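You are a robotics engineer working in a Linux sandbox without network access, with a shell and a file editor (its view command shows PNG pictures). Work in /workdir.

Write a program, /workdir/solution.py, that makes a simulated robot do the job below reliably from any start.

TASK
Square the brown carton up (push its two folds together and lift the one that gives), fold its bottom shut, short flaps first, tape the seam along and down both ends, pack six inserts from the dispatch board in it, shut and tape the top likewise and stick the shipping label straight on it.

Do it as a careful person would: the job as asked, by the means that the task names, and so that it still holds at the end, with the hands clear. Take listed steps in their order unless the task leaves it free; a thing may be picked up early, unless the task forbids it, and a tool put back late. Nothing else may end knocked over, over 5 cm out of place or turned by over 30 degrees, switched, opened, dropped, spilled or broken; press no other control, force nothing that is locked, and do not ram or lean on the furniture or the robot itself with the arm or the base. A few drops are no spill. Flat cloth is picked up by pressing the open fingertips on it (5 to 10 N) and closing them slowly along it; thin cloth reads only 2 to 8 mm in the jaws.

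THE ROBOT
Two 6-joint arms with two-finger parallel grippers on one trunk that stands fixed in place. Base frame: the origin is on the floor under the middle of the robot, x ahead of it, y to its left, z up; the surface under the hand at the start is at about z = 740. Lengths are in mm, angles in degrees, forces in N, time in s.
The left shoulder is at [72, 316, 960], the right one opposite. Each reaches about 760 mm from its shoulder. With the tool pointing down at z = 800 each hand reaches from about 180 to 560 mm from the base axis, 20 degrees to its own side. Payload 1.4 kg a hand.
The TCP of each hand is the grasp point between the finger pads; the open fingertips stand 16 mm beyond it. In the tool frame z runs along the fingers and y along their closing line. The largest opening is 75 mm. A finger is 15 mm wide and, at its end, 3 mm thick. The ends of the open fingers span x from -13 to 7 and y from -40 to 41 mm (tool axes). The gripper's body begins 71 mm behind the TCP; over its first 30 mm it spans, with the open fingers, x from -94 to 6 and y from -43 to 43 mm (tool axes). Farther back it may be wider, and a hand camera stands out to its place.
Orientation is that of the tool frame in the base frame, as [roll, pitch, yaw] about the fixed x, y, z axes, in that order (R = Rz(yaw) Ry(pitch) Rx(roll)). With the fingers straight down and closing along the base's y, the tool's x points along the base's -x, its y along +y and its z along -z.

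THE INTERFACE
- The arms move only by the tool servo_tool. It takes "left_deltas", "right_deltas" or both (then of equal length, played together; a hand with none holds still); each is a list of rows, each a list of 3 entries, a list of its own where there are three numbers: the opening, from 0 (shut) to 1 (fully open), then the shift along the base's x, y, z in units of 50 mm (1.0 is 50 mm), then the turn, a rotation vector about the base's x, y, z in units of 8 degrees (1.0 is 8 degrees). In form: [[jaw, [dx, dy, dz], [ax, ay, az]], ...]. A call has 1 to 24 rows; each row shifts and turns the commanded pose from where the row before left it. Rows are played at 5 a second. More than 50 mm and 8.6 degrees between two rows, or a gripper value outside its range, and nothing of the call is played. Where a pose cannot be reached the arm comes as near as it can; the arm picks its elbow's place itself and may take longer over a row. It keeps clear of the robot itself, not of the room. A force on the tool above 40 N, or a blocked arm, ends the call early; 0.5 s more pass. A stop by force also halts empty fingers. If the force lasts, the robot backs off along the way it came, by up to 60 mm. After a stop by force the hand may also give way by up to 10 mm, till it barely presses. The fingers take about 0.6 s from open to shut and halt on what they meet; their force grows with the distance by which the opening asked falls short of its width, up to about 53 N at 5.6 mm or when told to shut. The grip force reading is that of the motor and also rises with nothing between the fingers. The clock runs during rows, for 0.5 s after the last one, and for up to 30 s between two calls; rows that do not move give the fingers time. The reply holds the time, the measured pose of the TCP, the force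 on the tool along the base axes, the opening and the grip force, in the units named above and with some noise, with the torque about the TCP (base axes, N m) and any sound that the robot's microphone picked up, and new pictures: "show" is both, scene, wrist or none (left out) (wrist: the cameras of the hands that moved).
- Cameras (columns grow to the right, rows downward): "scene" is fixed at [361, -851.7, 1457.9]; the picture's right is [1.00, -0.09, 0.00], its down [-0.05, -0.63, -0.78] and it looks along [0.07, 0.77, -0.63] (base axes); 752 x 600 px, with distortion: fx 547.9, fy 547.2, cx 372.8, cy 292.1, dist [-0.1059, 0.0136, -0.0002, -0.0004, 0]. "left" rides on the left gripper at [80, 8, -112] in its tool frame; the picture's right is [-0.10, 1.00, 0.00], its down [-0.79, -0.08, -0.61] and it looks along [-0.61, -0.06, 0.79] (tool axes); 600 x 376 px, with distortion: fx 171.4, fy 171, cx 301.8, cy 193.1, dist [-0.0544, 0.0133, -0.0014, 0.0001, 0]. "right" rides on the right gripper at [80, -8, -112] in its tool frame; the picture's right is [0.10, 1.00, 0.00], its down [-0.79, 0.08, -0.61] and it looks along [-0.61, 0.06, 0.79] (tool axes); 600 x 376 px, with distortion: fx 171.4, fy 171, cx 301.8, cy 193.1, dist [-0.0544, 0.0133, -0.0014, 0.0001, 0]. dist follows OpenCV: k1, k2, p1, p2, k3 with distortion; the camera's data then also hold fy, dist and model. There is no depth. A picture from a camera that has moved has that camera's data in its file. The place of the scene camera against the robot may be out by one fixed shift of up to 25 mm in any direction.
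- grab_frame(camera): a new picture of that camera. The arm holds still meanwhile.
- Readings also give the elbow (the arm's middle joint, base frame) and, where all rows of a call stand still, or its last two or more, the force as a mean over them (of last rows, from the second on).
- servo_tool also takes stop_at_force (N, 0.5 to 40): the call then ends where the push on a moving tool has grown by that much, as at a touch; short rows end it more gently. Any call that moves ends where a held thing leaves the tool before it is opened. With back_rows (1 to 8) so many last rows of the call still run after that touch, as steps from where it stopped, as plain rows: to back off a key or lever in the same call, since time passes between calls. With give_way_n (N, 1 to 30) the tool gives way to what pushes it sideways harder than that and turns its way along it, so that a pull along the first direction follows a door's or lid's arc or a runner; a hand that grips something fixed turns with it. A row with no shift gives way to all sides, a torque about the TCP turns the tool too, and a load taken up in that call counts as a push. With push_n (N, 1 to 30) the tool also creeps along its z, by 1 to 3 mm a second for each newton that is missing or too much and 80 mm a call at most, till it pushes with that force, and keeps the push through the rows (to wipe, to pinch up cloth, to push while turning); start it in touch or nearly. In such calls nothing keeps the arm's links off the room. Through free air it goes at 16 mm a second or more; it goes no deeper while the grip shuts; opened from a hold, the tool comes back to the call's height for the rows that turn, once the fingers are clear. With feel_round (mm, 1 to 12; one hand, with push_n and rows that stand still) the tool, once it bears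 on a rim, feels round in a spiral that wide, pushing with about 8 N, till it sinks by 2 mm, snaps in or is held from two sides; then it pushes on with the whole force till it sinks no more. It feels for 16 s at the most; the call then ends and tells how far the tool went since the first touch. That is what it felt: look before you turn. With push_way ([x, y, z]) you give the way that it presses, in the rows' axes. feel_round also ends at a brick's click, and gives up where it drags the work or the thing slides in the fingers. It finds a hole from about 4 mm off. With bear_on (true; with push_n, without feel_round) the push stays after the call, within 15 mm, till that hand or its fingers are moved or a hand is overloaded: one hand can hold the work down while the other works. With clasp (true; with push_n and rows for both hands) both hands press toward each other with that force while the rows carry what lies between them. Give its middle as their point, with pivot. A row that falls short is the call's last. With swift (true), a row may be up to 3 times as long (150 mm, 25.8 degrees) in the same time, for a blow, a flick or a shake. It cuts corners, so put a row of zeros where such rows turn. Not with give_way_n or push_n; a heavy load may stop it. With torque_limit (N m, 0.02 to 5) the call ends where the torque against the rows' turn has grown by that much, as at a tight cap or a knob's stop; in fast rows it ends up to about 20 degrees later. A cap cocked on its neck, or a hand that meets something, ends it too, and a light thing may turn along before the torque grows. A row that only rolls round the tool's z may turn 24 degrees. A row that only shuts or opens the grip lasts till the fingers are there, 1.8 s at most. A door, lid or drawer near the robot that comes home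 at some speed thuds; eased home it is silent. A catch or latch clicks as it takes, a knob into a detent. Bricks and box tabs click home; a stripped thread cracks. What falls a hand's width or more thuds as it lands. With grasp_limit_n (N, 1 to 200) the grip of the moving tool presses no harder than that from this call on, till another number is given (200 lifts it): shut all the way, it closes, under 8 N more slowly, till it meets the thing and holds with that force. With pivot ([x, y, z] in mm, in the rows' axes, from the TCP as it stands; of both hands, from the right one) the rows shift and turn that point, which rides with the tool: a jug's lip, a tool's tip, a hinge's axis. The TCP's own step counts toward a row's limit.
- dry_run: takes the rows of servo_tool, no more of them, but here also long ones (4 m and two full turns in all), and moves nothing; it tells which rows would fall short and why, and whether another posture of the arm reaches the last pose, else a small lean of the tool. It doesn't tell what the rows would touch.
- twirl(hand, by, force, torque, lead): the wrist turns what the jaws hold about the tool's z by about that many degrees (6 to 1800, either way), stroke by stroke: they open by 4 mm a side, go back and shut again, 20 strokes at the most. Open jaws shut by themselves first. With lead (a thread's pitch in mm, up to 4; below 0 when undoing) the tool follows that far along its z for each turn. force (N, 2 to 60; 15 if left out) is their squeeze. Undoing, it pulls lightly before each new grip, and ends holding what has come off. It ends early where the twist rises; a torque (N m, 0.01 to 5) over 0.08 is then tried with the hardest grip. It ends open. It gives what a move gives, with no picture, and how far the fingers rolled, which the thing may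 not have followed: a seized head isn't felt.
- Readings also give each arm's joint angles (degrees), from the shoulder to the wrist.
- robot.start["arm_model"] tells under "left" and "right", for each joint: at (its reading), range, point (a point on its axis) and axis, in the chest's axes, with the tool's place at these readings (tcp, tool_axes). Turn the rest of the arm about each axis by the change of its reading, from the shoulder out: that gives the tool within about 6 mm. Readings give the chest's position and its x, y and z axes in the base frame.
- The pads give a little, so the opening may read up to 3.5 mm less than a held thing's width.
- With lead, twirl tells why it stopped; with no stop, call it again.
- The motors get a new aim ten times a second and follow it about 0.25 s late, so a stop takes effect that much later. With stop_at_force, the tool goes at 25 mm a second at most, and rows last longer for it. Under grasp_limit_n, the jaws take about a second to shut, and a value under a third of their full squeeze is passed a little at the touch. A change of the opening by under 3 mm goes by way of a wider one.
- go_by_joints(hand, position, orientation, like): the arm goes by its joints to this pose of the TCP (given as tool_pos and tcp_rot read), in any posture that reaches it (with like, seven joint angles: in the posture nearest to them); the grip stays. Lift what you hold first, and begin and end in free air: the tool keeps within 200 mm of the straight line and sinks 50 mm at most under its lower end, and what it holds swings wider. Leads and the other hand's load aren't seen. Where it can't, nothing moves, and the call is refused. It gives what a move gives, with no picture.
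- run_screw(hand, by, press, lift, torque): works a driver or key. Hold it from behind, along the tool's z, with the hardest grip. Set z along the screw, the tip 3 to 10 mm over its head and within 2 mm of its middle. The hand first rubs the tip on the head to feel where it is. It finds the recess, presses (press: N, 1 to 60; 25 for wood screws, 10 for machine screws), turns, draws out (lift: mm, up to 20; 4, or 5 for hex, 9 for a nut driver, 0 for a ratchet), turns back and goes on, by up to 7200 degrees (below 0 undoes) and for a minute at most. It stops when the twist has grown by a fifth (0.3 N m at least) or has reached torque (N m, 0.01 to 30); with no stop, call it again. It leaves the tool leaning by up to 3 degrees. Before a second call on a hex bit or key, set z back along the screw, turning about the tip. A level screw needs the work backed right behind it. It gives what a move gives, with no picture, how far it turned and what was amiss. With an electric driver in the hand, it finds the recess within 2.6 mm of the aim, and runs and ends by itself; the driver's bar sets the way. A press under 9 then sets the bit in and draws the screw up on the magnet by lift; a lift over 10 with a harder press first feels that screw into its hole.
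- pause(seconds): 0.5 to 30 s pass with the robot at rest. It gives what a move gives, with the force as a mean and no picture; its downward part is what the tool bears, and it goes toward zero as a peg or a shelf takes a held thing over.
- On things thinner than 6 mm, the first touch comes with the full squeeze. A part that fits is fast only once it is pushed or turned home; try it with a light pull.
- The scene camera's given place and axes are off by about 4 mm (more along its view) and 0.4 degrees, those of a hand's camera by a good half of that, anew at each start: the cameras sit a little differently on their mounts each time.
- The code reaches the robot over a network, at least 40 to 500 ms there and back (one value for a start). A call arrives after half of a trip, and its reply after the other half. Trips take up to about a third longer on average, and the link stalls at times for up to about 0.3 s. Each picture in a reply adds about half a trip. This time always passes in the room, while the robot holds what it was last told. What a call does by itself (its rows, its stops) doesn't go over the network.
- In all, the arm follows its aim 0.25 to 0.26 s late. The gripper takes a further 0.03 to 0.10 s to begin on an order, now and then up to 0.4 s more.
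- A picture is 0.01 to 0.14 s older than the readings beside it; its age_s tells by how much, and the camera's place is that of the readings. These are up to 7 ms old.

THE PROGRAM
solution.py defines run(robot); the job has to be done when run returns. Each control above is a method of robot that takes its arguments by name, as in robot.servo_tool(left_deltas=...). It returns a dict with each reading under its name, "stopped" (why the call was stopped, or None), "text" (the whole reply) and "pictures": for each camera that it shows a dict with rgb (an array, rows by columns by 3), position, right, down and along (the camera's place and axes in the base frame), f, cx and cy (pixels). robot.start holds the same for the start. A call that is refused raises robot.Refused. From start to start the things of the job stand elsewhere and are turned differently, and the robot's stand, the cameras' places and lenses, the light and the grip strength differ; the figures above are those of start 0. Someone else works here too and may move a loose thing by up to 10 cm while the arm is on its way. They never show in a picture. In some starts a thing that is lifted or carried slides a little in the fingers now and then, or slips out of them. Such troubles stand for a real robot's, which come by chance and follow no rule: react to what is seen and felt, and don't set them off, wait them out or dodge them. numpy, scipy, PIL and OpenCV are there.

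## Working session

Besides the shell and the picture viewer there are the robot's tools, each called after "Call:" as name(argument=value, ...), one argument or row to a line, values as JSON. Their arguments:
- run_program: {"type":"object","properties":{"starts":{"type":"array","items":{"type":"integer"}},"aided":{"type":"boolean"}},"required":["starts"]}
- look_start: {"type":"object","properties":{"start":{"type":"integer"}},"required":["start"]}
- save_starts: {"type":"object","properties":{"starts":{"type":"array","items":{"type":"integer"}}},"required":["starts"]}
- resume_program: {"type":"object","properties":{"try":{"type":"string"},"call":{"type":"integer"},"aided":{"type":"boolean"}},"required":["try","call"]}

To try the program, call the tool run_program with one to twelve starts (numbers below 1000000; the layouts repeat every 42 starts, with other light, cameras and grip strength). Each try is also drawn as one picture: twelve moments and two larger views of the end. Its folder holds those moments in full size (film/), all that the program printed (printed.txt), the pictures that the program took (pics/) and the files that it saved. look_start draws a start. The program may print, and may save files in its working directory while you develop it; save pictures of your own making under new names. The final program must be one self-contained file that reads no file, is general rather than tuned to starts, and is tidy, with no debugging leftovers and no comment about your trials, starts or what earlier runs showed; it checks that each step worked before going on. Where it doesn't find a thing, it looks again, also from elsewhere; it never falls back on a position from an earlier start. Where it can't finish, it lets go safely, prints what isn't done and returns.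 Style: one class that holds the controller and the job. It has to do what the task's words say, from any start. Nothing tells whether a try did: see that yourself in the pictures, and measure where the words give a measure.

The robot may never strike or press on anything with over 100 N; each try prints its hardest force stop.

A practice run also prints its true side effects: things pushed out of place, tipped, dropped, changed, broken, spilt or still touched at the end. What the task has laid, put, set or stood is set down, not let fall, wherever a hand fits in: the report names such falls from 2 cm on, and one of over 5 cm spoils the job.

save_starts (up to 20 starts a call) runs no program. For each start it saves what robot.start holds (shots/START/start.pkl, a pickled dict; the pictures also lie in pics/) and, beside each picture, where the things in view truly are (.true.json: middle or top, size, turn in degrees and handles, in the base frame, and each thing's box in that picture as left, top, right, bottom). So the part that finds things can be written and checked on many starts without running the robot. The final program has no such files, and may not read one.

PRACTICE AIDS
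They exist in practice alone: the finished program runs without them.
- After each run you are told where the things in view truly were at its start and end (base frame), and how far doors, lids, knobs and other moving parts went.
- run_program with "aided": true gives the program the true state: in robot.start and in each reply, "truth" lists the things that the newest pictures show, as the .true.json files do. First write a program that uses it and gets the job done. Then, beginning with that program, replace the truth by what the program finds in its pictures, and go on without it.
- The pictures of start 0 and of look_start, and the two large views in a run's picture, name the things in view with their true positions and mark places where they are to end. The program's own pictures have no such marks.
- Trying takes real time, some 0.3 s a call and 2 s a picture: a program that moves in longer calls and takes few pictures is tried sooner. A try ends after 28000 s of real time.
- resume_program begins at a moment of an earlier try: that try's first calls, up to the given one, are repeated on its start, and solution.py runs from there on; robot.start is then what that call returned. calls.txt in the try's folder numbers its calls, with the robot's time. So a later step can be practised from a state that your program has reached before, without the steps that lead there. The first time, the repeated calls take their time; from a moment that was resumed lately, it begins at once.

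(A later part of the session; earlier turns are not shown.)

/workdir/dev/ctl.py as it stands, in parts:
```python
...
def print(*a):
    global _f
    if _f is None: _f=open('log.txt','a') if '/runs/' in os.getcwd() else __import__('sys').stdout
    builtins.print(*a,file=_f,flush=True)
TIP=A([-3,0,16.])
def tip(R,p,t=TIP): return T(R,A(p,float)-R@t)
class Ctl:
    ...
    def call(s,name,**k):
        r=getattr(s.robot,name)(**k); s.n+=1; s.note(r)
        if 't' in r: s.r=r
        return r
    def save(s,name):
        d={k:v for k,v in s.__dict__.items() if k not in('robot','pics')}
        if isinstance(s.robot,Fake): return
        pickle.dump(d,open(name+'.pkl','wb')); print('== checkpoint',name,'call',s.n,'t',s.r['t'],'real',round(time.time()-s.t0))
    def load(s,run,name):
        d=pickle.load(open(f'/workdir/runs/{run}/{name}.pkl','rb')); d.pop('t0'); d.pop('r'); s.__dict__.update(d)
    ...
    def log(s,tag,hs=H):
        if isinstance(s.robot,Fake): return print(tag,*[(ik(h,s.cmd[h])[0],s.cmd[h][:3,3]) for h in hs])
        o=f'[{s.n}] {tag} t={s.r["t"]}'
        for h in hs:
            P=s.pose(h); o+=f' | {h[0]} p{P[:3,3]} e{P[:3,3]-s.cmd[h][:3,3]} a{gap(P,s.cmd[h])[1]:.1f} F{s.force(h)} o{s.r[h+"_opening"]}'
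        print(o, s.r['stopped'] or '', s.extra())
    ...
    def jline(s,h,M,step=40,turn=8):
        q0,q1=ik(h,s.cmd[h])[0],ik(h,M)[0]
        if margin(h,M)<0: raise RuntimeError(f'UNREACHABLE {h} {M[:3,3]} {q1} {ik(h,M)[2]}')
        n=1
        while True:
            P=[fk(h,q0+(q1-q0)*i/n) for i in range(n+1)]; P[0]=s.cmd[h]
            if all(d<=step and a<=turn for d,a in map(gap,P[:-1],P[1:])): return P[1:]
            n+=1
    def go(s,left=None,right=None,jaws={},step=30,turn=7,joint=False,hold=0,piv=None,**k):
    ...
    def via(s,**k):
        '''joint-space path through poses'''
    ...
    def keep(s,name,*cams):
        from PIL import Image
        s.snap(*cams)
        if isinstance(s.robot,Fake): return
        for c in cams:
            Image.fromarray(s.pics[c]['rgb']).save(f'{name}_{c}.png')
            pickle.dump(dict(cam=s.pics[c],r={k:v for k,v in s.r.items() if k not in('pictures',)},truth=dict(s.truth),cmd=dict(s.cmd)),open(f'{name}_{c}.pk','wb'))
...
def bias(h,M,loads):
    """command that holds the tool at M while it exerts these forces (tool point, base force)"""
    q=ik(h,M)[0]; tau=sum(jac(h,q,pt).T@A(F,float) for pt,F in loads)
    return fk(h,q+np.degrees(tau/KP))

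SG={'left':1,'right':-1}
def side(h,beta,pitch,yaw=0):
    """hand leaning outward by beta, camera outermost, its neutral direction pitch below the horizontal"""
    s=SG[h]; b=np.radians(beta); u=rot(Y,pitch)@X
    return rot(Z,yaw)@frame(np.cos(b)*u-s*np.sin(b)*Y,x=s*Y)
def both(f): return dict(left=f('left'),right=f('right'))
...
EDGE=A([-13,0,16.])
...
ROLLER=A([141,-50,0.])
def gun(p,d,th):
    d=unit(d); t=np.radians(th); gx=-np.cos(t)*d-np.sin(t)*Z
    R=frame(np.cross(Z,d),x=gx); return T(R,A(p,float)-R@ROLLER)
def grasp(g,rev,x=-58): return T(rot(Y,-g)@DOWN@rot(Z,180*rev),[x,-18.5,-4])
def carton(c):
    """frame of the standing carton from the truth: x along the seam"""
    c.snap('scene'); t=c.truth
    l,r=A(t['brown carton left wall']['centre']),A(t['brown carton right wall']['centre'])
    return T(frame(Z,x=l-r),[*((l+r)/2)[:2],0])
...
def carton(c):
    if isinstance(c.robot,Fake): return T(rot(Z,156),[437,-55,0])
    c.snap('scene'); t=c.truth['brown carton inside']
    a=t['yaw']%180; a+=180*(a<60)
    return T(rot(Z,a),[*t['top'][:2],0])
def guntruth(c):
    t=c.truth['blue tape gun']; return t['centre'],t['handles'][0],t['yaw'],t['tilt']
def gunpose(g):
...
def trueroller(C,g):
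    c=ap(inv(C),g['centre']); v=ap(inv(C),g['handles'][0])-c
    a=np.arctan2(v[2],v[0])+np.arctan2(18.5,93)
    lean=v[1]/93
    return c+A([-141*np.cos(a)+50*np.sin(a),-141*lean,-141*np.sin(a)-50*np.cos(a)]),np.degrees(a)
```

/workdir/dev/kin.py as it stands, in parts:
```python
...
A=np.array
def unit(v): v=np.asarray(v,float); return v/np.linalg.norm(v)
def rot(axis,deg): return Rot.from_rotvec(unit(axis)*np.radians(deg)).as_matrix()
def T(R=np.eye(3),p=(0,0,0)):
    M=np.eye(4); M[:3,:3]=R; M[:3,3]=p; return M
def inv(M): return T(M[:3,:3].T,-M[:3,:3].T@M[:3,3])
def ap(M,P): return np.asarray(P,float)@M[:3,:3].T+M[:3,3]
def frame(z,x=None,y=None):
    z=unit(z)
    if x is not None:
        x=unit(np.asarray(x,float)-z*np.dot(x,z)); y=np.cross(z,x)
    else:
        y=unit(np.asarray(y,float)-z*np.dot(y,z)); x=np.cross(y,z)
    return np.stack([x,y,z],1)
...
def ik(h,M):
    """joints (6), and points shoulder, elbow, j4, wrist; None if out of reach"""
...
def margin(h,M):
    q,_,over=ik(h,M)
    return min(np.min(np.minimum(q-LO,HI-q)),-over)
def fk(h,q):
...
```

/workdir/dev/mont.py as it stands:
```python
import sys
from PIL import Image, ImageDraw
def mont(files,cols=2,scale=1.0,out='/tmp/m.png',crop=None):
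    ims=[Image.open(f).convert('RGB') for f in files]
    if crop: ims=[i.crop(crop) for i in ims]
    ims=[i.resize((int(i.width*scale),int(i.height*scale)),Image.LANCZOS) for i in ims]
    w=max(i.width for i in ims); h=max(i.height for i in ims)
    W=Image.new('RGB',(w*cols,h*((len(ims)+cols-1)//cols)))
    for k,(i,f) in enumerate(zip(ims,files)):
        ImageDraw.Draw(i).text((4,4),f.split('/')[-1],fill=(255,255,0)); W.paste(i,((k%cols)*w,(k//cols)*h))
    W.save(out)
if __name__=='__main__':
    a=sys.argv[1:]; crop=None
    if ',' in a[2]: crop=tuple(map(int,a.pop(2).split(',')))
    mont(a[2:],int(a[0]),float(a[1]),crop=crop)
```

View /tmp/m.png

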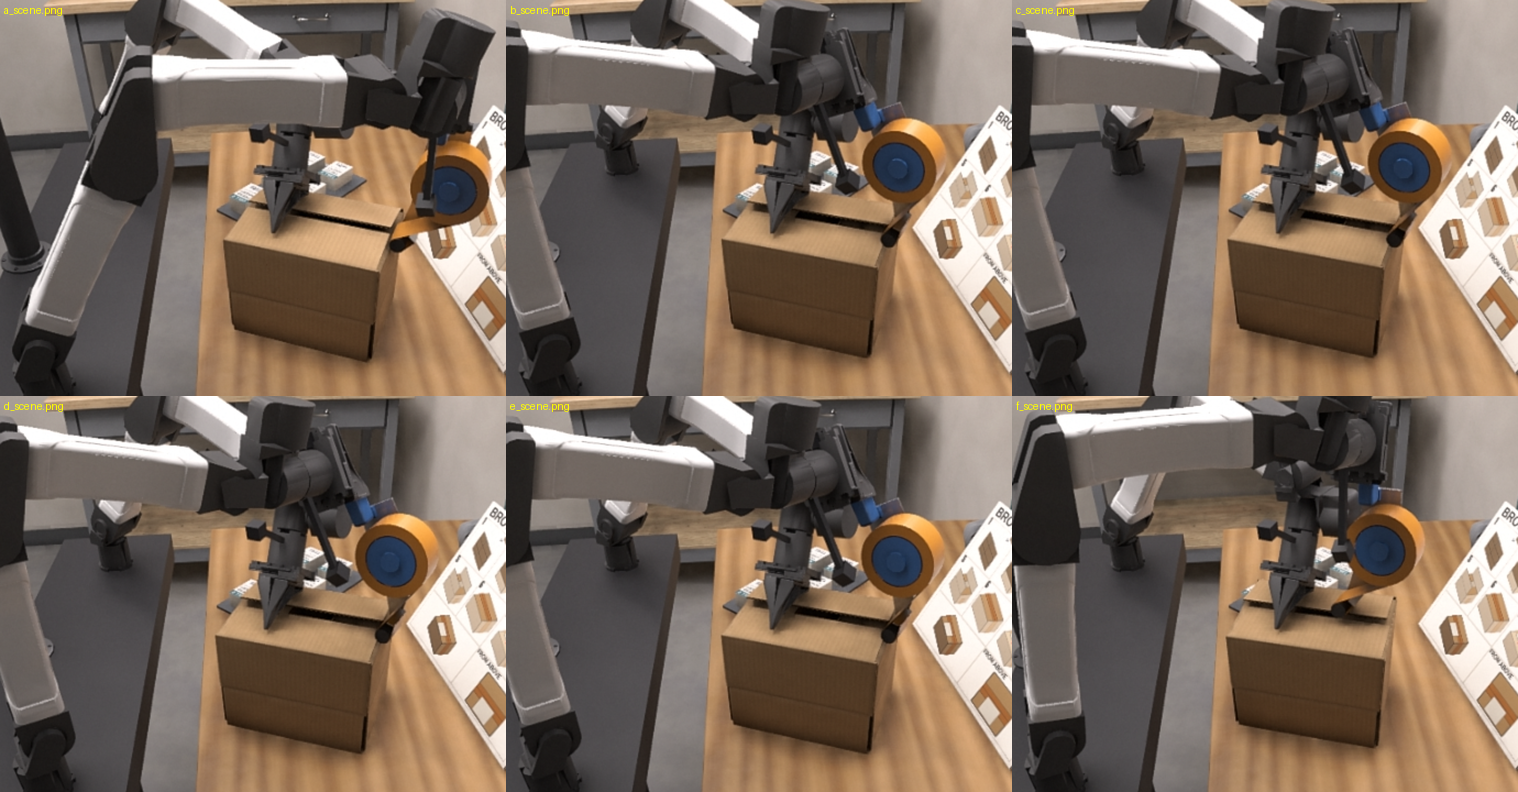

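```bash
cd /workdir; tail -2 runs/028_start0/calls.txt; cat > solution.py <<'E'
import sys; sys.path.insert(0,'/workdir/dev')
from ctl import *
def run(robot):
    c=Ctl(robot); fake=isinstance(robot,Fake); c.jaw['right']=0; c.jaw['left']=0
    C=T(rot(Z,155),[438,-52,0]); K=T(p=[0,-18.5,0]); V=K@T(rot(X,3))@inv(K)@grasp(10,1)@T(rot(Z,5)); d=C[:3,0]
    RP=ap(inv(V),ROLLER); W=[(ap(inv(V),[20,0,0]),Z*4)]
    if fake: c.cmd['right']=gun(ap(C,[60,0,1050]),d,40)@V; c.cmd['left']=tip(side('left',20,40),[400,250,1000])
    def hold(s,z,y=35,e=56,w=3): return C@tip(rot(Z,w)@frame([0,np.cos(np.radians(e)),-np.sin(np.radians(e))],x=Z),[s,y,z],EDGE)
    off=np.zeros(3)
    def mv(s,z,al,F=(0,0),free=(0,1,0),g=.7,look=True,**k):
        M=gun(ap(C,A([s,0,z])+off),d,al)@V
        c.go(right=bias('right',M,W+[(RP,d*F[0]+Z*F[1])]),step=20,turn=6,hold=1,**k); r=c.r
        if fake: return print(s,z,al,ik('right',M)[0],round(margin('right',M)))
        if not look: return
        C2=carton(c); t=c.truth; g_=t['blue tape gun']; p,a=trueroller(C2,g_)
        print((s,z,al),'true',p,round(a),'off',off,'F',C[:3,:3].T@A(r['right_ft_force']),r['stopped'] or '',[l[:60] for l in r['text'].split('\n') if 'heard' in l or 'reach' in l],g_['tilt'],ap(inv(C),C2[:3,3])[:2])
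        off[:]+=np.clip(g*A(free)*(A([s,-1,z])-p),-8,8)
    mv(-60,1000,70,look=False); mv(-165,980,92,look=False)
    c.via(left=[hold(20,970,-55,48)]); c.go(left=bias('left',hold(20,929,-55,48),[(TIP,-Z*12)]),step=15,hold=2); c.log('held',['left'])
    off[:]=[5,-12,5]
    mv(-150,880,92,free=(0,1,1))
    for al in (92,102,112):
        mv(-134.5,880,al,(5,0),(0,1,1)); mv(-134.5,905,al,(5,1),(0,1,1)); c.keep(f'a{al}','scene')
        if 'rip' in c.r['text'].replace('grip',''): break
    mv(-134.5,925,92,(4,1),(0,1,1))
    mv(-140,960,88,look=False); off[2]=0; mv(-110,958,80,look=False)
    mv(-108,941,78,(0,-6)); mv(-80,941,75,(1,-6))
    c.keep('b','scene','left')
    for s,al in ((-15,70),(20,62),(55,55),(90,50),(112,46)): mv(s,941,al,(1,-6))
    c.keep('c','scene','left'); c.off=off; c.save('corner')
    mv(148,950,45,look=False); mv(148,915,45,look=False); mv(134.5,910,45,(-5,0),(0,1,1)); mv(134.5,885,45,(-5,-1),(0,1,1))
    c.keep('d','scene','left')
    mv(134.5,910,35,(-5,0),(0,1,1)); mv(134.5,885,27,(-5,0),(0,1,1))
    c.keep('e','scene','left')
    mv(160,890,40,(0,0),(0,0,0)); mv(190,950,50,(0,0),(0,0,0)); mv(190,1000,60,(0,0),(0,0,0)); c.keep('f','scene','left')
E
bash dev/fake | tail -28
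```

```text
239 398.2 s servo_tool
240 398.5 s grab_frame
-165 980 92 [ 2.9 47.9 22.8 38.6 32.  -9.5] 2
held (array([20. , 51.8, 62.1, 73.2, 58.5, 87.3]), array([440.1,  29.3, 887.6]))
-150 880 92 [ 5.2 32.8 71.8  3.5 34.2 -8.2] 32
-134.5 880 92 [ 6.2 29.5 77.1  1.2 35.1 -7.6] 33
-134.5 905 92 [ 6.2 29.5 71.4  6.8 35.1 -7.6] 33
-134.5 880 102 [ 3.5 40.4 61.3  8.9 31.  -0.6] 29
-134.5 905 102 [ 3.5 41.1 54.4 15.1 31.  -0.6] 29
-134.5 880 112 [ 1.3 54.3 40.  18.8 27.2  6.5] 14
-134.5 905 112 [ 1.3 58.3 26.7 28.3 27.2  6.5] 3
-134.5 925 92 [ 6.2 29.9 66.1 11.7 35.1 -7.6] 33
-140 960 88 [  7.   28.7  59.8  18.3  36.6 -10.6] 35
-110 958 80 [ 12.1  13.7  83.    7.1  42.7 -15.4] 41
-108 941 78 [ 13.2  11.3  90.3   1.7  44.  -16.8] 42
-80 941 75 [ 17.3   4.1  99.3  -1.4  48.4 -18.1] 46
-15 941 70 [ 28.5  -9.  113.5  -4.9  60.1 -20. ] 58
20 941 62 [ 40.8 -17.1 122.9  -8.1  73.3 -25.4] 52
55 941 55 [ 54.6 -21.5 129.5 -11.5  87.8 -30.4] 46
90 941 50 [ 67.5 -22.1 132.9 -15.  101.1 -34. ] 42
112 941 46 [ 76.1 -20.6 134.7 -18.6 110.1 -37.3] 40
148 950 45 [ 84.7 -18.3 131.7 -17.8 118.8 -37.4] 43
148 915 45 [ 84.7 -16.1 138.4 -26.7 118.8 -37.4] 37
134.5 910 45 [ 81.8 -16.7 140.1 -27.9 115.9 -37.7] 35
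134.5 885 45 [ 81.8 -14.  144.4 -34.9 115.9 -37.7] 31
134.5 910 35 [ 88.8  -9.7 143.8 -40.1 123.7 -47.8] 31
134.5 885 27 [ 93.1   3.3 148.7 -59.6 128.4 -56.4] 26
160 890 40 [ 90.6  -8.5 143.2 -39.6 125.1 -42.2] 32
190 950 50 [ 89.3 -16.7 127.  -13.5 122.9 -31.5] 48
190 1000 60 [ 80.8 -19.2 111.7   5.3 113.2 -22.1] 63
```

Call:
resume_program(
  try="028_start0",
  call=240,
  aided=true,
)

```text
start 0: the program ran to its end; ended at 468 s after 61 calls; force stops 0; side effects: pk carton back bottom is still touched; pk gun is still touched; picture: runs/030_start0/film.png
truly, at the start (base frame, mm): brown carton middle [429.0, 29.0, 742.0], turned -92.0 degrees; insert middle [388.0, 241.0, 765.0], turned 134.0 degrees; brown carton inside top [384.0, 30.0, 828.0], turned -92.0 degrees; insert middle [330.0, 299.0, 765.0], turned 136.0 degrees; insert middle [474.0, 443.0, 765.0], turned 133.0 degrees; insert middle [460.0, 313.0, 765.0], turned 135.0 degrees; insert middle [402.0, 371.0, 765.0], turned 137.0 degrees; insert middle [532.0, 386.0, 765.0], turned 136.0 degrees; shipping label middle [485.0, -489.0, 823.0], turned -86.0 degrees; brown carton front bottom flap middle [335.0, 32.0, 742.0], turned to 0.0 degrees (shut 90.0, open 0.0); brown carton left bottom flap middle [340.0, 67.0, 749.0], turned to 0.0 degrees (shut 90.0, open 0.0); brown carton back bottom flap middle [330.0, -138.0, 752.0], turned to 0.0 degrees (shut 90.0, open 0.0); brown carton right bottom flap middle [333.0, -173.0, 745.0], turned to -0.0 degrees (shut 90.0, open 0.0); brown carton left wall middle [430.0, 64.0, 749.0], turned to 2.0 degrees (shut 90.0, open 0.0); brown carton back wall middle [424.0, -141.0, 752.0], turned to 178.0 degrees (shut 90.0,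 open 0.0); brown carton right wall middle [423.0, -176.0, 745.0], turned to 2.0 degrees (shut 90.0, open 0.0)
truly, at the end (base frame, mm): brown carton middle [396.0, -137.0, 876.0], turned -25.0 degrees; insert middle [388.0, 241.0, 765.0], turned 134.0 degrees; brown carton inside top [433.0, -58.0, 921.0], turned -25.0 degrees; insert middle [330.0, 299.0, 765.0], turned 136.0 degrees; insert middle [474.0, 443.0, 765.0], turned 133.0 degrees; insert middle [460.0, 313.0, 765.0], turned 135.0 degrees; insert middle [402.0, 371.0, 765.0], turned 137.0 degrees; insert middle [532.0, 386.0, 765.0], turned 136.0 degrees; shipping label middle [485.0, -489.0, 823.0], turned -86.0 degrees; brown carton back bottom flap middle [452.0, -19.0, 927.0], turned to 90.3 degrees (shut 90.0, open 0.0); brown carton back wall middle [471.0, 20.0, 876.0], turned to 90.2 degrees (shut 90.0, open 0.0); brown carton left bottom flap middle [362.0, -25.0, 923.0], turned to 90.0 degrees (shut 90.0, open 0.0); blue tape gun middle [246.0, 65.0, 1147.0], turned -25.0 degrees; brown carton front bottom flap middle [414.0, -98.0, 927.0], turned to 90.0 degrees (shut 90.0, open 0.0); brown carton right bottom flap middle [504.0, -92.0, 923.0], turned to 90.7 degrees (shut 90.0, open 0.0); brown carton left wall middle [323.0, -6.0, 876.0], turned to 89.8 degrees (shut 90.0, open 0.0)
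truly, parts that move: brown carton front bottom flap turns from 90 (shut) to 0 (open) degrees: 0 at the start, 0 to 90.3 on the way, 90 at the end; brown carton left bottom flap turns from 90 (shut) to 0 (open) degrees: 0 at the start, 0 to 90.1 on the way, 90 at the end; brown carton back bottom flap turns from 90 (shut) to 0 (open) degrees: 0 at the start, 0 to 90.3 on the way, 90.3 at the end; brown carton right bottom flap turns from 90 (shut) to 0 (open) degrees: -0 at the start, -0 to 90.8 on the way, 90.7 at the end; brown carton left wall turns from 90 (shut) to 0 (open) degrees: 2 at the start, 2 to 89.9 on the way, 89.8 at the end; brown carton back wall turns from 90 (shut) to 0 (open) degrees: 178 at the start, 90.1 to 178 on the way, 90.2 at the end; brown carton right wall turns from 90 (shut) to 0 (open) degrees: 2 at the start, 2 to 89.9 on the way, 89.9 at the end; brown carton left top flap turns from 90 (shut) to 0 (open) degrees: 0 at the start, 0 to 0 on the way, 0 at the end
```

```bash
cd /workdir; bash dev/lg 230; cd runs/030_start0; python3 ../../dev/mont.py 3 1.1 100,40,560,400 [a-f]*_scene.png
```

```text
030_start0/
[5] held t=414.6 | l p[441.6  19.  943.2] e[  1.5 -10.3  55.6] a8.2 F[ 3.3  1.6 12.6] o0.0  
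(-150, 880, 92) true [-159.6   -0.4  898. ] 91 off [  5. -12.   5.] F [-6.9 -3.6 -2.4]  [] 88 [0.6 5.8]
(-134.5, 880, 92) true [-136.5   -2.8  898.4] 92 off [  5.  -12.5  -3. ] F [-11.5  -3.4  -1.9]  ['heard: rip'] 88 [1.1 7.1]
(-134.5, 905, 92) true [-136.2   -1.   905.2] 91 off [  5.  -11.2 -11. ] F [-5.   0.6 -7. ]  [] 88 [1.1 7.1]
(-134.5, 880, 102) true [-136.6   -4.2  901.7] 98 off [  5.  -11.2 -11.1] F [ 2.2  1.9 -6. ]  ['heard: rip'] 88 [1.1 7.1]
(-134.5, 905, 102) true [-134.3   -5.8  922.7] 99 off [  5.   -9.  -19.1] F [ 1.7  1.7 -7.1]  ['heard: rip'] 89 [2.  7.6]
(-134.5, 925, 92) true [-134.1   -4.9  930.3] 91 off [  5.   -5.6 -27.1] F [-8.7 -2.9 -1.1]  [] 90 [2.  7.6]
(-108, 941, 78) true [-99.7  16.1 941.9] 81 off [ 5.  -2.8  0. ] F [-4.7 -1.6  1.4]  ['heard: rip'] 87 [2.  7.6]
(-80, 941, 75) true [-60.    5.9 942. ] 79 off [  5.  -10.8   0. ] F [-4.7 -2.3  1.4]  ['heard: rip'] 87 [2.  7.6]
(-15, 941, 70) true [  3.4  -2.2 941.5] 73 off [  5.  -15.6   0. ] F [-2.8 -2.6  0.7]  ['heard: rip'] 87 [2.  7.6]
(20, 941, 62) true [ 36.7  -5.5 941.4] 64 off [  5.  -14.8   0. ] F [-2.4 -1.9  1.7]  [] 87 [2.  7.6]
(55, 941, 55) true [ 69.3  -4.7 940.3] 56 off [  5.  -11.7   0. ] F [-1.3 -3.3  0.7]  ['heard: snap'] 87 [2.  7.6]
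(90, 941, 50) true [101.1  -4.9 940.2] 50 off [ 5. -9.  0.] F [-0.4 -1.8 -1. ]  [] 87 [2.  7.6]
(112, 941, 46) true [124.5  -3.4 939. ] 46 off [ 5.  -6.3  0. ] F [-1.2 -0.  -1.4]  [] 88 [2.  7.6]
== checkpoint corner call 39 t 446.0 real 112
(134.5, 910, 45) true [ 92.9   6.2 970.4] 35 off [ 5.  -4.7  0. ] F [ 1.3 -1.8 -1.7]  [] 94 [2.  7.6]
(134.5, 885, 45) true [ 87.2   7.2 942.3] 34 off [ 5.  -9.7 -8. ] F [ 0.7  1.2 -1.3]  [] 94 [2.  7.6]
(134.5, 910, 35) true [ 89.9  -0.3 960.5] 25 off [  5.  -15.4 -16. ] F [-0.5 -0.5 -0.7]  [] 95 [2.  7.6]
(134.5, 885, 27) true [ 91.4  -1.1 939.8] 16 off [  5.  -15.9 -24. ] F [-1.5  0.3 -0.6]  [] 96 [2.  7.6]
(160, 890, 40) true [141.7 -23.  911.6] 34 off [  5.  -15.8 -32. ] F [-0.3  1.6 -5.4]  [] 97 [2.  7.6]
(190, 950, 50) true [173.6 -26.5 956.5] 44 off [  5.  -15.8 -32. ] F [ 0.2 -0.5 -6.9]  [] 95 [2.  7.6]
(190, 1000, 60) true [ 177.6  -28.8 1004. ] 53 off [  5.  -15.8 -32. ] F [ 0.7  0.3 -6.5]  [] 94 [2.  7.6]
```

View /tmp/m.png

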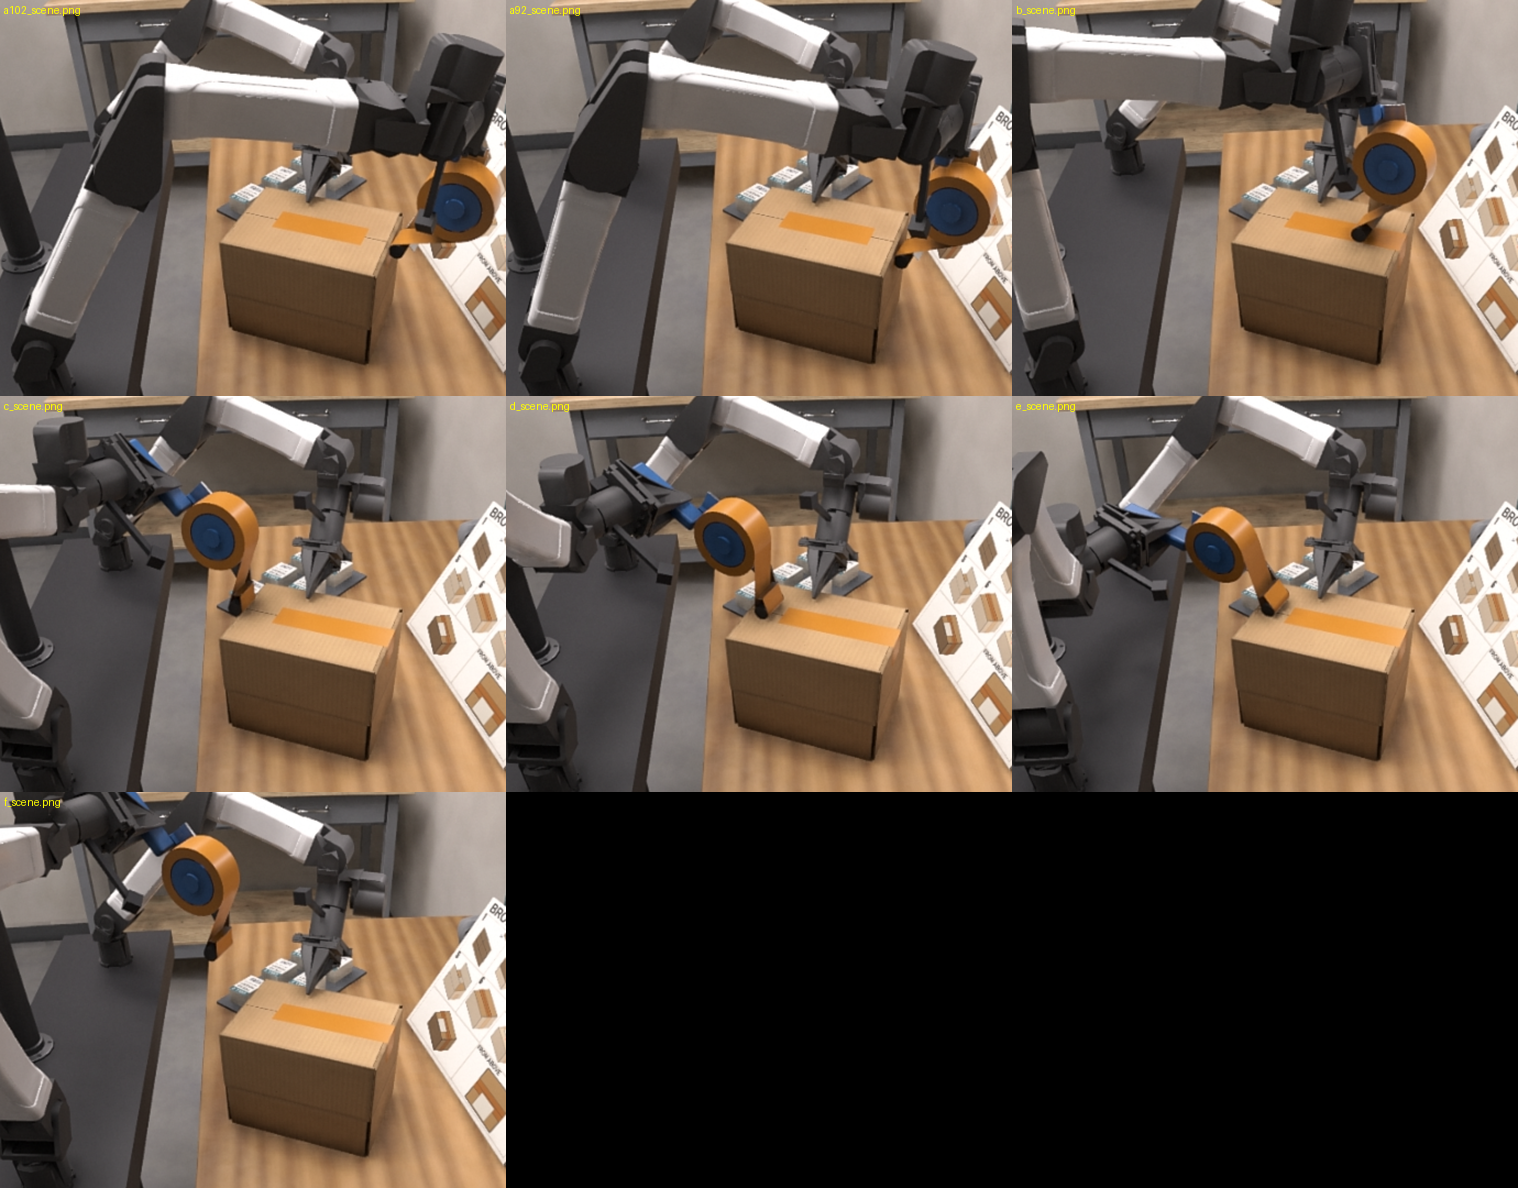

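```bash
cd /workdir; python3 - <<'E'
s=open('solution.py').read()
s=s.replace("c=Ctl(robot); fake=isinstance(robot,Fake); c.jaw['right']=0; c.jaw['left']=0","c=Ctl(robot); fake=isinstance(robot,Fake); c.load('030_start0','corner')")
s=s.replace("C=T(rot(Z,155),[438,-52,0])","C=T(rot(Z,155),[433,-58,0])")
s=s.replace("    if fake: c.cmd['right']=gun(ap(C,[60,0,1050]),d,40)@V; c.cmd['left']=tip(side('left',20,40),[400,250,1000])\n","")
i=s.index("    mv(-60,1000")
s=s[:i]+'''    off[:]=[0,-10,0]
    mv(100,941,50,(0,-8)); mv(75,941,50,(0,-10)); mv(100,941,50,(1,-10)); mv(115,941,50,(1,-10)); c.keep('c','scene')
    mv(120,960,48,look=False); mv(160,955,45,look=False); mv(160,905,45,free=(1,1,1)); mv(155,900,45,free=(1,1,1))
    mv(134.5,900,45,(-5,0),(0,1,1)); mv(134.5,890,45,(-7,-1),(0,1,1)); mv(134.5,875,45,(-7,-1),(0,1,1))
    c.keep('d','scene')
    mv(134.5,900,35,(-7,0),(0,1,1)); mv(134.5,880,27,(-7,0),(0,1,1)); mv(134.5,900,17,(-7,0),(0,1,1))
    c.keep('e','scene')
    mv(160,890,40,(0,0),(0,0,0)); mv(190,950,50,(0,0),(0,0,0)); mv(190,1000,60,(0,0),(0,0,0)); c.keep('f','scene','left')
'''
open('solution.py','w').write(s)
E
bash dev/fake | tail -8
```

```text
134.5 890 45 [ 81.8 -17.2 145.3 -32.6 115.9 -37.7] 30
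134.5 875 45 [ 81.8 -15.2 147.8 -37.1 115.9 -37.7] 27
134.5 900 35 [ 89.1 -10.6 147.2 -42.6 123.9 -47.8] 28
134.5 880 27 [ 93.5   2.4 151.3 -61.4 128.8 -56.4] 24
134.5 900 17 [ 97.5  11.  150.6 -71.5 133.  -67.7] 16
160 890 40 [ 90.9 -11.  145.1 -39.  125.4 -42.1] 30
190 950 50 [ 89.6 -19.  128.6 -12.7 123.1 -31.4] 46
190 1000 60 [ 80.7 -21.3 113.1   6.  113.1 -22.1] 62
```

Call:
resume_program(
  try="030_start0",
  call=279,
  aided=true,
)

```text
start 0: the program ran to its end; ended at 481 s after 37 calls; force stops 0; side effects: pk carton back bottom is still touched; pk gun is still touched; picture: runs/031_start0/film.png
truly, at the start (base frame, mm): brown carton middle [429.0, 29.0, 742.0], turned -92.0 degrees; insert middle [388.0, 241.0, 765.0], turned 134.0 degrees; brown carton inside top [384.0, 30.0, 828.0], turned -92.0 degrees; insert middle [330.0, 299.0, 765.0], turned 136.0 degrees; insert middle [474.0, 443.0, 765.0], turned 133.0 degrees; insert middle [460.0, 313.0, 765.0], turned 135.0 degrees; insert middle [402.0, 371.0, 765.0], turned 137.0 degrees; insert middle [532.0, 386.0, 765.0], turned 136.0 degrees; shipping label middle [485.0, -489.0, 823.0], turned -86.0 degrees; brown carton front bottom flap middle [335.0, 32.0, 742.0], turned to 0.0 degrees (shut 90.0, open 0.0); brown carton left bottom flap middle [340.0, 67.0, 749.0], turned to 0.0 degrees (shut 90.0, open 0.0); brown carton back bottom flap middle [330.0, -138.0, 752.0], turned to 0.0 degrees (shut 90.0, open 0.0); brown carton right bottom flap middle [333.0, -173.0, 745.0], turned to -0.0 degrees (shut 90.0, open 0.0); brown carton left wall middle [430.0, 64.0, 749.0], turned to 2.0 degrees (shut 90.0, open 0.0); brown carton back wall middle [424.0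, -141.0, 752.0], turned to 178.0 degrees (shut 90.0, open 0.0); brown carton right wall middle [423.0, -176.0, 745.0], turned to 2.0 degrees (shut 90.0, open 0.0)
truly, at the end (base frame, mm): brown carton middle [397.0, -137.0, 876.0], turned -25.0 degrees; insert middle [388.0, 241.0, 765.0], turned 134.0 degrees; brown carton inside top [434.0, -59.0, 921.0], turned -25.0 degrees; insert middle [330.0, 299.0, 765.0], turned 136.0 degrees; insert middle [474.0, 443.0, 765.0], turned 133.0 degrees; insert middle [460.0, 313.0, 765.0], turned 135.0 degrees; insert middle [402.0, 371.0, 765.0], turned 137.0 degrees; insert middle [532.0, 386.0, 765.0], turned 136.0 degrees; shipping label middle [485.0, -489.0, 823.0], turned -86.0 degrees; brown carton back bottom flap middle [453.0, -19.0, 927.0], turned to 90.3 degrees (shut 90.0, open 0.0); brown carton back wall middle [471.0, 20.0, 876.0], turned to 90.2 degrees (shut 90.0, open 0.0); brown carton left bottom flap middle [363.0, -25.0, 923.0], turned to 90.0 degrees (shut 90.0, open 0.0); blue tape gun middle [244.0, 77.0, 1116.0], turned -26.0 degrees; brown carton front bottom flap middle [415.0, -98.0, 927.0], turned to 90.0 degrees (shut 90.0, open 0.0); brown carton right bottom flap middle [505.0, -92.0, 923.0], turned to 90.7 degrees (shut 90.0, open 0.0); brown carton left wall middle [324.0, -6.0, 876.0], turned to 89.8 degrees (shut 90.0, open 0.0)
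truly, parts that move: brown carton front bottom flap turns from 90 (shut) to 0 (open) degrees: 0 at the start, 0 to 90.2 on the way, 90 at the end; brown carton left bottom flap turns from 90 (shut) to 0 (open) degrees: 0 at the start, 0 to 90 on the way, 90 at the end; brown carton back bottom flap turns from 90 (shut) to 0 (open) degrees: 0 at the start, 0 to 90.3 on the way, 90.3 at the end; brown carton right bottom flap turns from 90 (shut) to 0 (open) degrees: -0 at the start, -0 to 90.7 on the way, 90.7 at the end; brown carton left wall turns from 90 (shut) to 0 (open) degrees: 2 at the start, 2 to 89.9 on the way, 89.8 at the end; brown carton back wall turns from 90 (shut) to 0 (open) degrees: 178 at the start, 90.1 to 178 on the way, 90.2 at the end; brown carton right wall turns from 90 (shut) to 0 (open) degrees: 2 at the start, 2 to 2 on the way, 2 at the end
```

```bash
cd /workdir; bash dev/lg 230; cd runs/031_start0; python3 ../../dev/mont.py 3 1.1 100,40,560,400 [a-f]*_scene.png f_left.png
```

```text
031_start0/
(100, 941, 50) true [ 97.7  10.9 940.1] 48 off [  0. -10.   0.] F [ 0.9 -1.4 -2.6]  ['heard: rip'] 88 [0. 0.]
(75, 941, 50) true [ 75.7  11.5 939.7] 48 off [  0. -18.   0.] F [2.4 0.5 0.6]  ['heard: rip'] 88 [0. 0.]
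(100, 941, 50) true [ 92.9   2.2 940.9] 47 off [  0. -26.   0.] F [-0.8  2.5 -0.8]  ['heard: rip'] 87 [0. 0.]
(115, 941, 50) true [106.7  -0.8 940.1] 47 off [  0.  -28.3   0. ] F [-1.   1.9 -0.9]  ['heard: rip'] 87 [0. 0.]
(160, 905, 45) true [147.4 -34.6 958. ] 41 off [  0.  -28.4   0. ] F [-0.6 -0.4 -1.9]  [] 97 [0. 0.]
(155, 900, 45) true [148.2 -27.1 944.6] 40 off [  8.  -20.4  -8. ] F [-1.1 -0.3 -2.3]  [] 96 [0. 0.]
(134.5, 900, 45) true [101.3   3.9 941.7] 34 off [ 12.7 -12.4 -16. ] F [ 2.1 -3.5 -4.2]  [] 94 [-1.3  0.5]
(134.5, 890, 45) true [ 83.7  13.9 941.2] 31 off [ 12.7 -15.9 -24. ] F [1.1 1.  0. ]  [] 94 [-1.3  0.5]
(134.5, 875, 45) true [ 75.4   8.3 940.9] 28 off [ 12.7 -23.9 -32. ] F [0.7 0.8 3.2]  ['heard: rip'] 96 [-1.3  0.5]
(134.5, 900, 35) true [ 79.    6.3 941.1] 20 off [ 12.7 -30.4 -40. ] F [-2.4  0.5 -1.4]  [] 94 [-1.3  0.5]
(134.5, 880, 27) true [ 81.9   2.6 940.6] 9 off [ 12.7 -35.5 -48. ] F [ 1.  -0.9  1.8]  ['heard: rip'] 96 [-1.3  0.5]
(134.5, 900, 17) true [ 88.6  -3.7 941.4] 3 off [ 12.7 -38.  -56. ] F [-3.3  1.9  1.2]  ['right hand out of reach, approached as far as the arm can: r'] 94 [-1.3  0.5]
(160, 890, 40) true [161.4 -36.9 878.4] 37 off [ 12.7 -36.  -64. ] F [ 0.3 -0.7 -4.2]  [] 96 [-1.3  0.5]
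(190, 950, 50) true [191.  -35.9 924.5] 46 off [ 12.7 -36.  -64. ] F [ 1.  -0.3 -6.6]  ['heard: snap'] 94 [-1.3  0.5]
(190, 1000, 60) true [192.4 -38.8 971.1] 56 off [ 12.7 -36.  -64. ] F [ 1.3 -0.5 -7.3]  [] 93 [-1.3  0.5]
```

View /tmp/m.png

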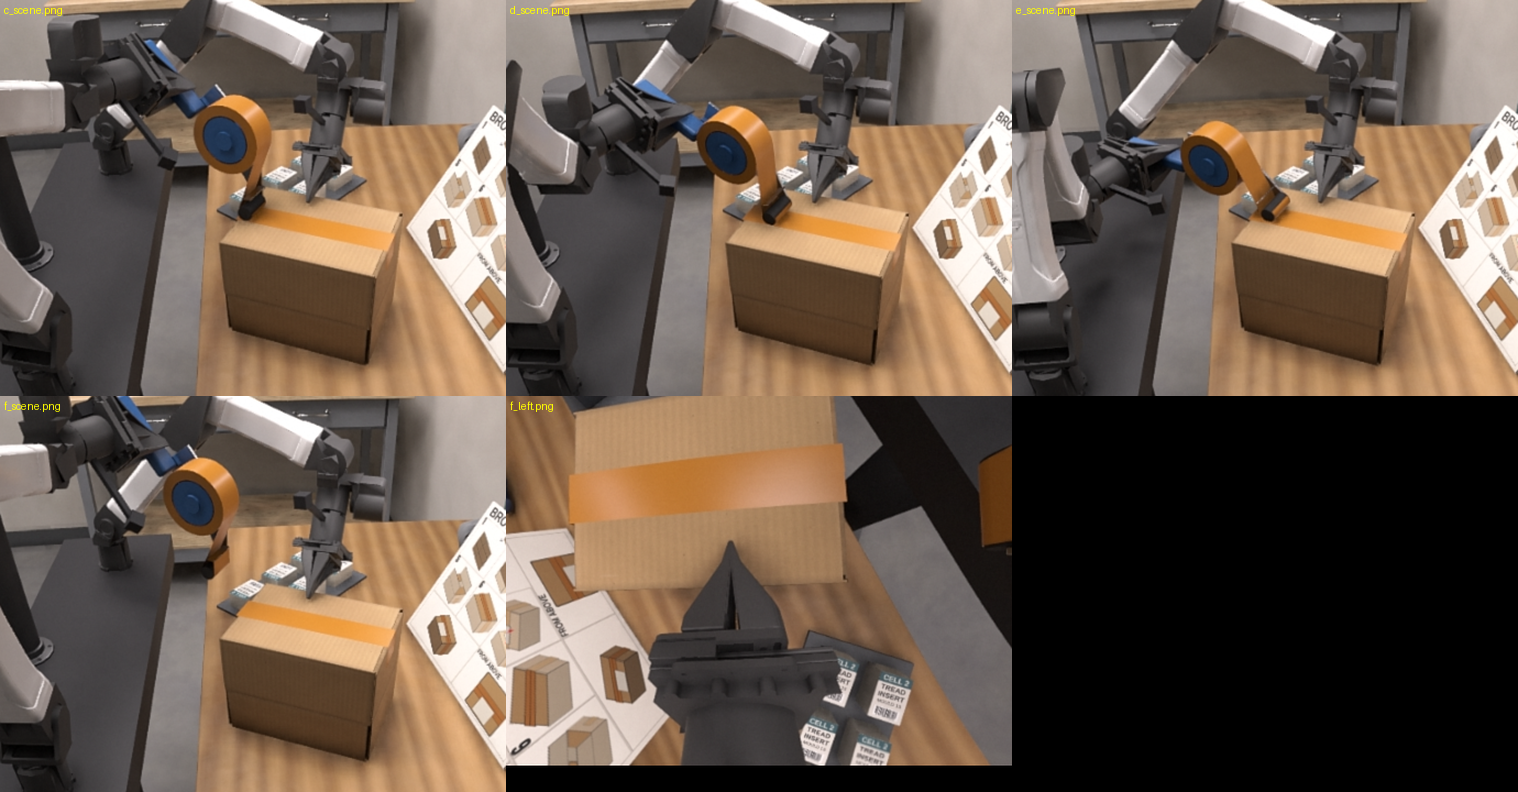

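```bash
cd /workdir; cat > solution.py <<'E'
import sys; sys.path.insert(0,'/workdir/dev')
from ctl import *
def run(robot):
    c=Ctl(robot); fake=isinstance(robot,Fake); rng=np.random.default_rng(1); D=[]; t0=time.time()
    def sample(h):
        s=SG[h]
        while True:
            tgt=A([rng.uniform(350,520),s*rng.uniform(150,430),750]); pos=A([rng.uniform(200,520),s*rng.uniform(170,520),rng.uniform(980,1150)])
            al=unit(tgt-pos); a=rng.uniform(0,2*np.pi)
            R=frame(al,x=[np.cos(a),np.sin(a),0])@rot(Y,rng.uniform(5,30))
            M=T(R,pos-R@A([80,8*s,-112]))
            if margin(h,M)<8 or M[2,3]<900 or s*M[1,3]<150 or M[0,3]>540 or M[0,3]<210 or R[2,2]>-.35: continue
            P=c.jline(h,M)
            if all(ap(m,p)[2]>880 and s*ap(m,p)[1]>90 and 170<ap(m,p)[0]<590 for m in P for p in ([0,0,16],[95,0,-112],[-94,0,-80])): return M
    def rec(tag,pics=False):
        d=dict(tag=tag,cmd=dict(c.cmd),r={k:v for k,v in c.r.items() if k not in('pictures','truth')})
        if pics and not fake:
            for h in H:
                r=c.call('grab_frame',camera=h); d[h]=dict(cam=r['pictures'][h],truth=r['truth'])
        D.append(d)
    c.via(**both(lambda h:[tip(side(h,10,65),[330,SG[h]*300,960])]))
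    for i in range(22):
        c.via(**both(lambda h:[sample(h)])); rec('look',True)
        if i%3==0:
            for k in range(3):
                q={h:ik(h,c.cmd[h])[0]+rng.normal(0,1,6)*A([.5,.5,.5,1.2,1.2,1.2]) for h in H}
                c.go(**both(lambda h:fk(h,q[h])),hold=k); rec('small')
    if not fake: pickle.dump(dict(D=D,start={k:v for k,v in robot.start.items()}),open('data.pk','wb'))
    print('real',time.time()-t0,t0,c.r['t'],c.n)
E
bash dev/fake | tail -3
```

```text
real 1.5926799774169922 1798046221.582535 0.0 51
```

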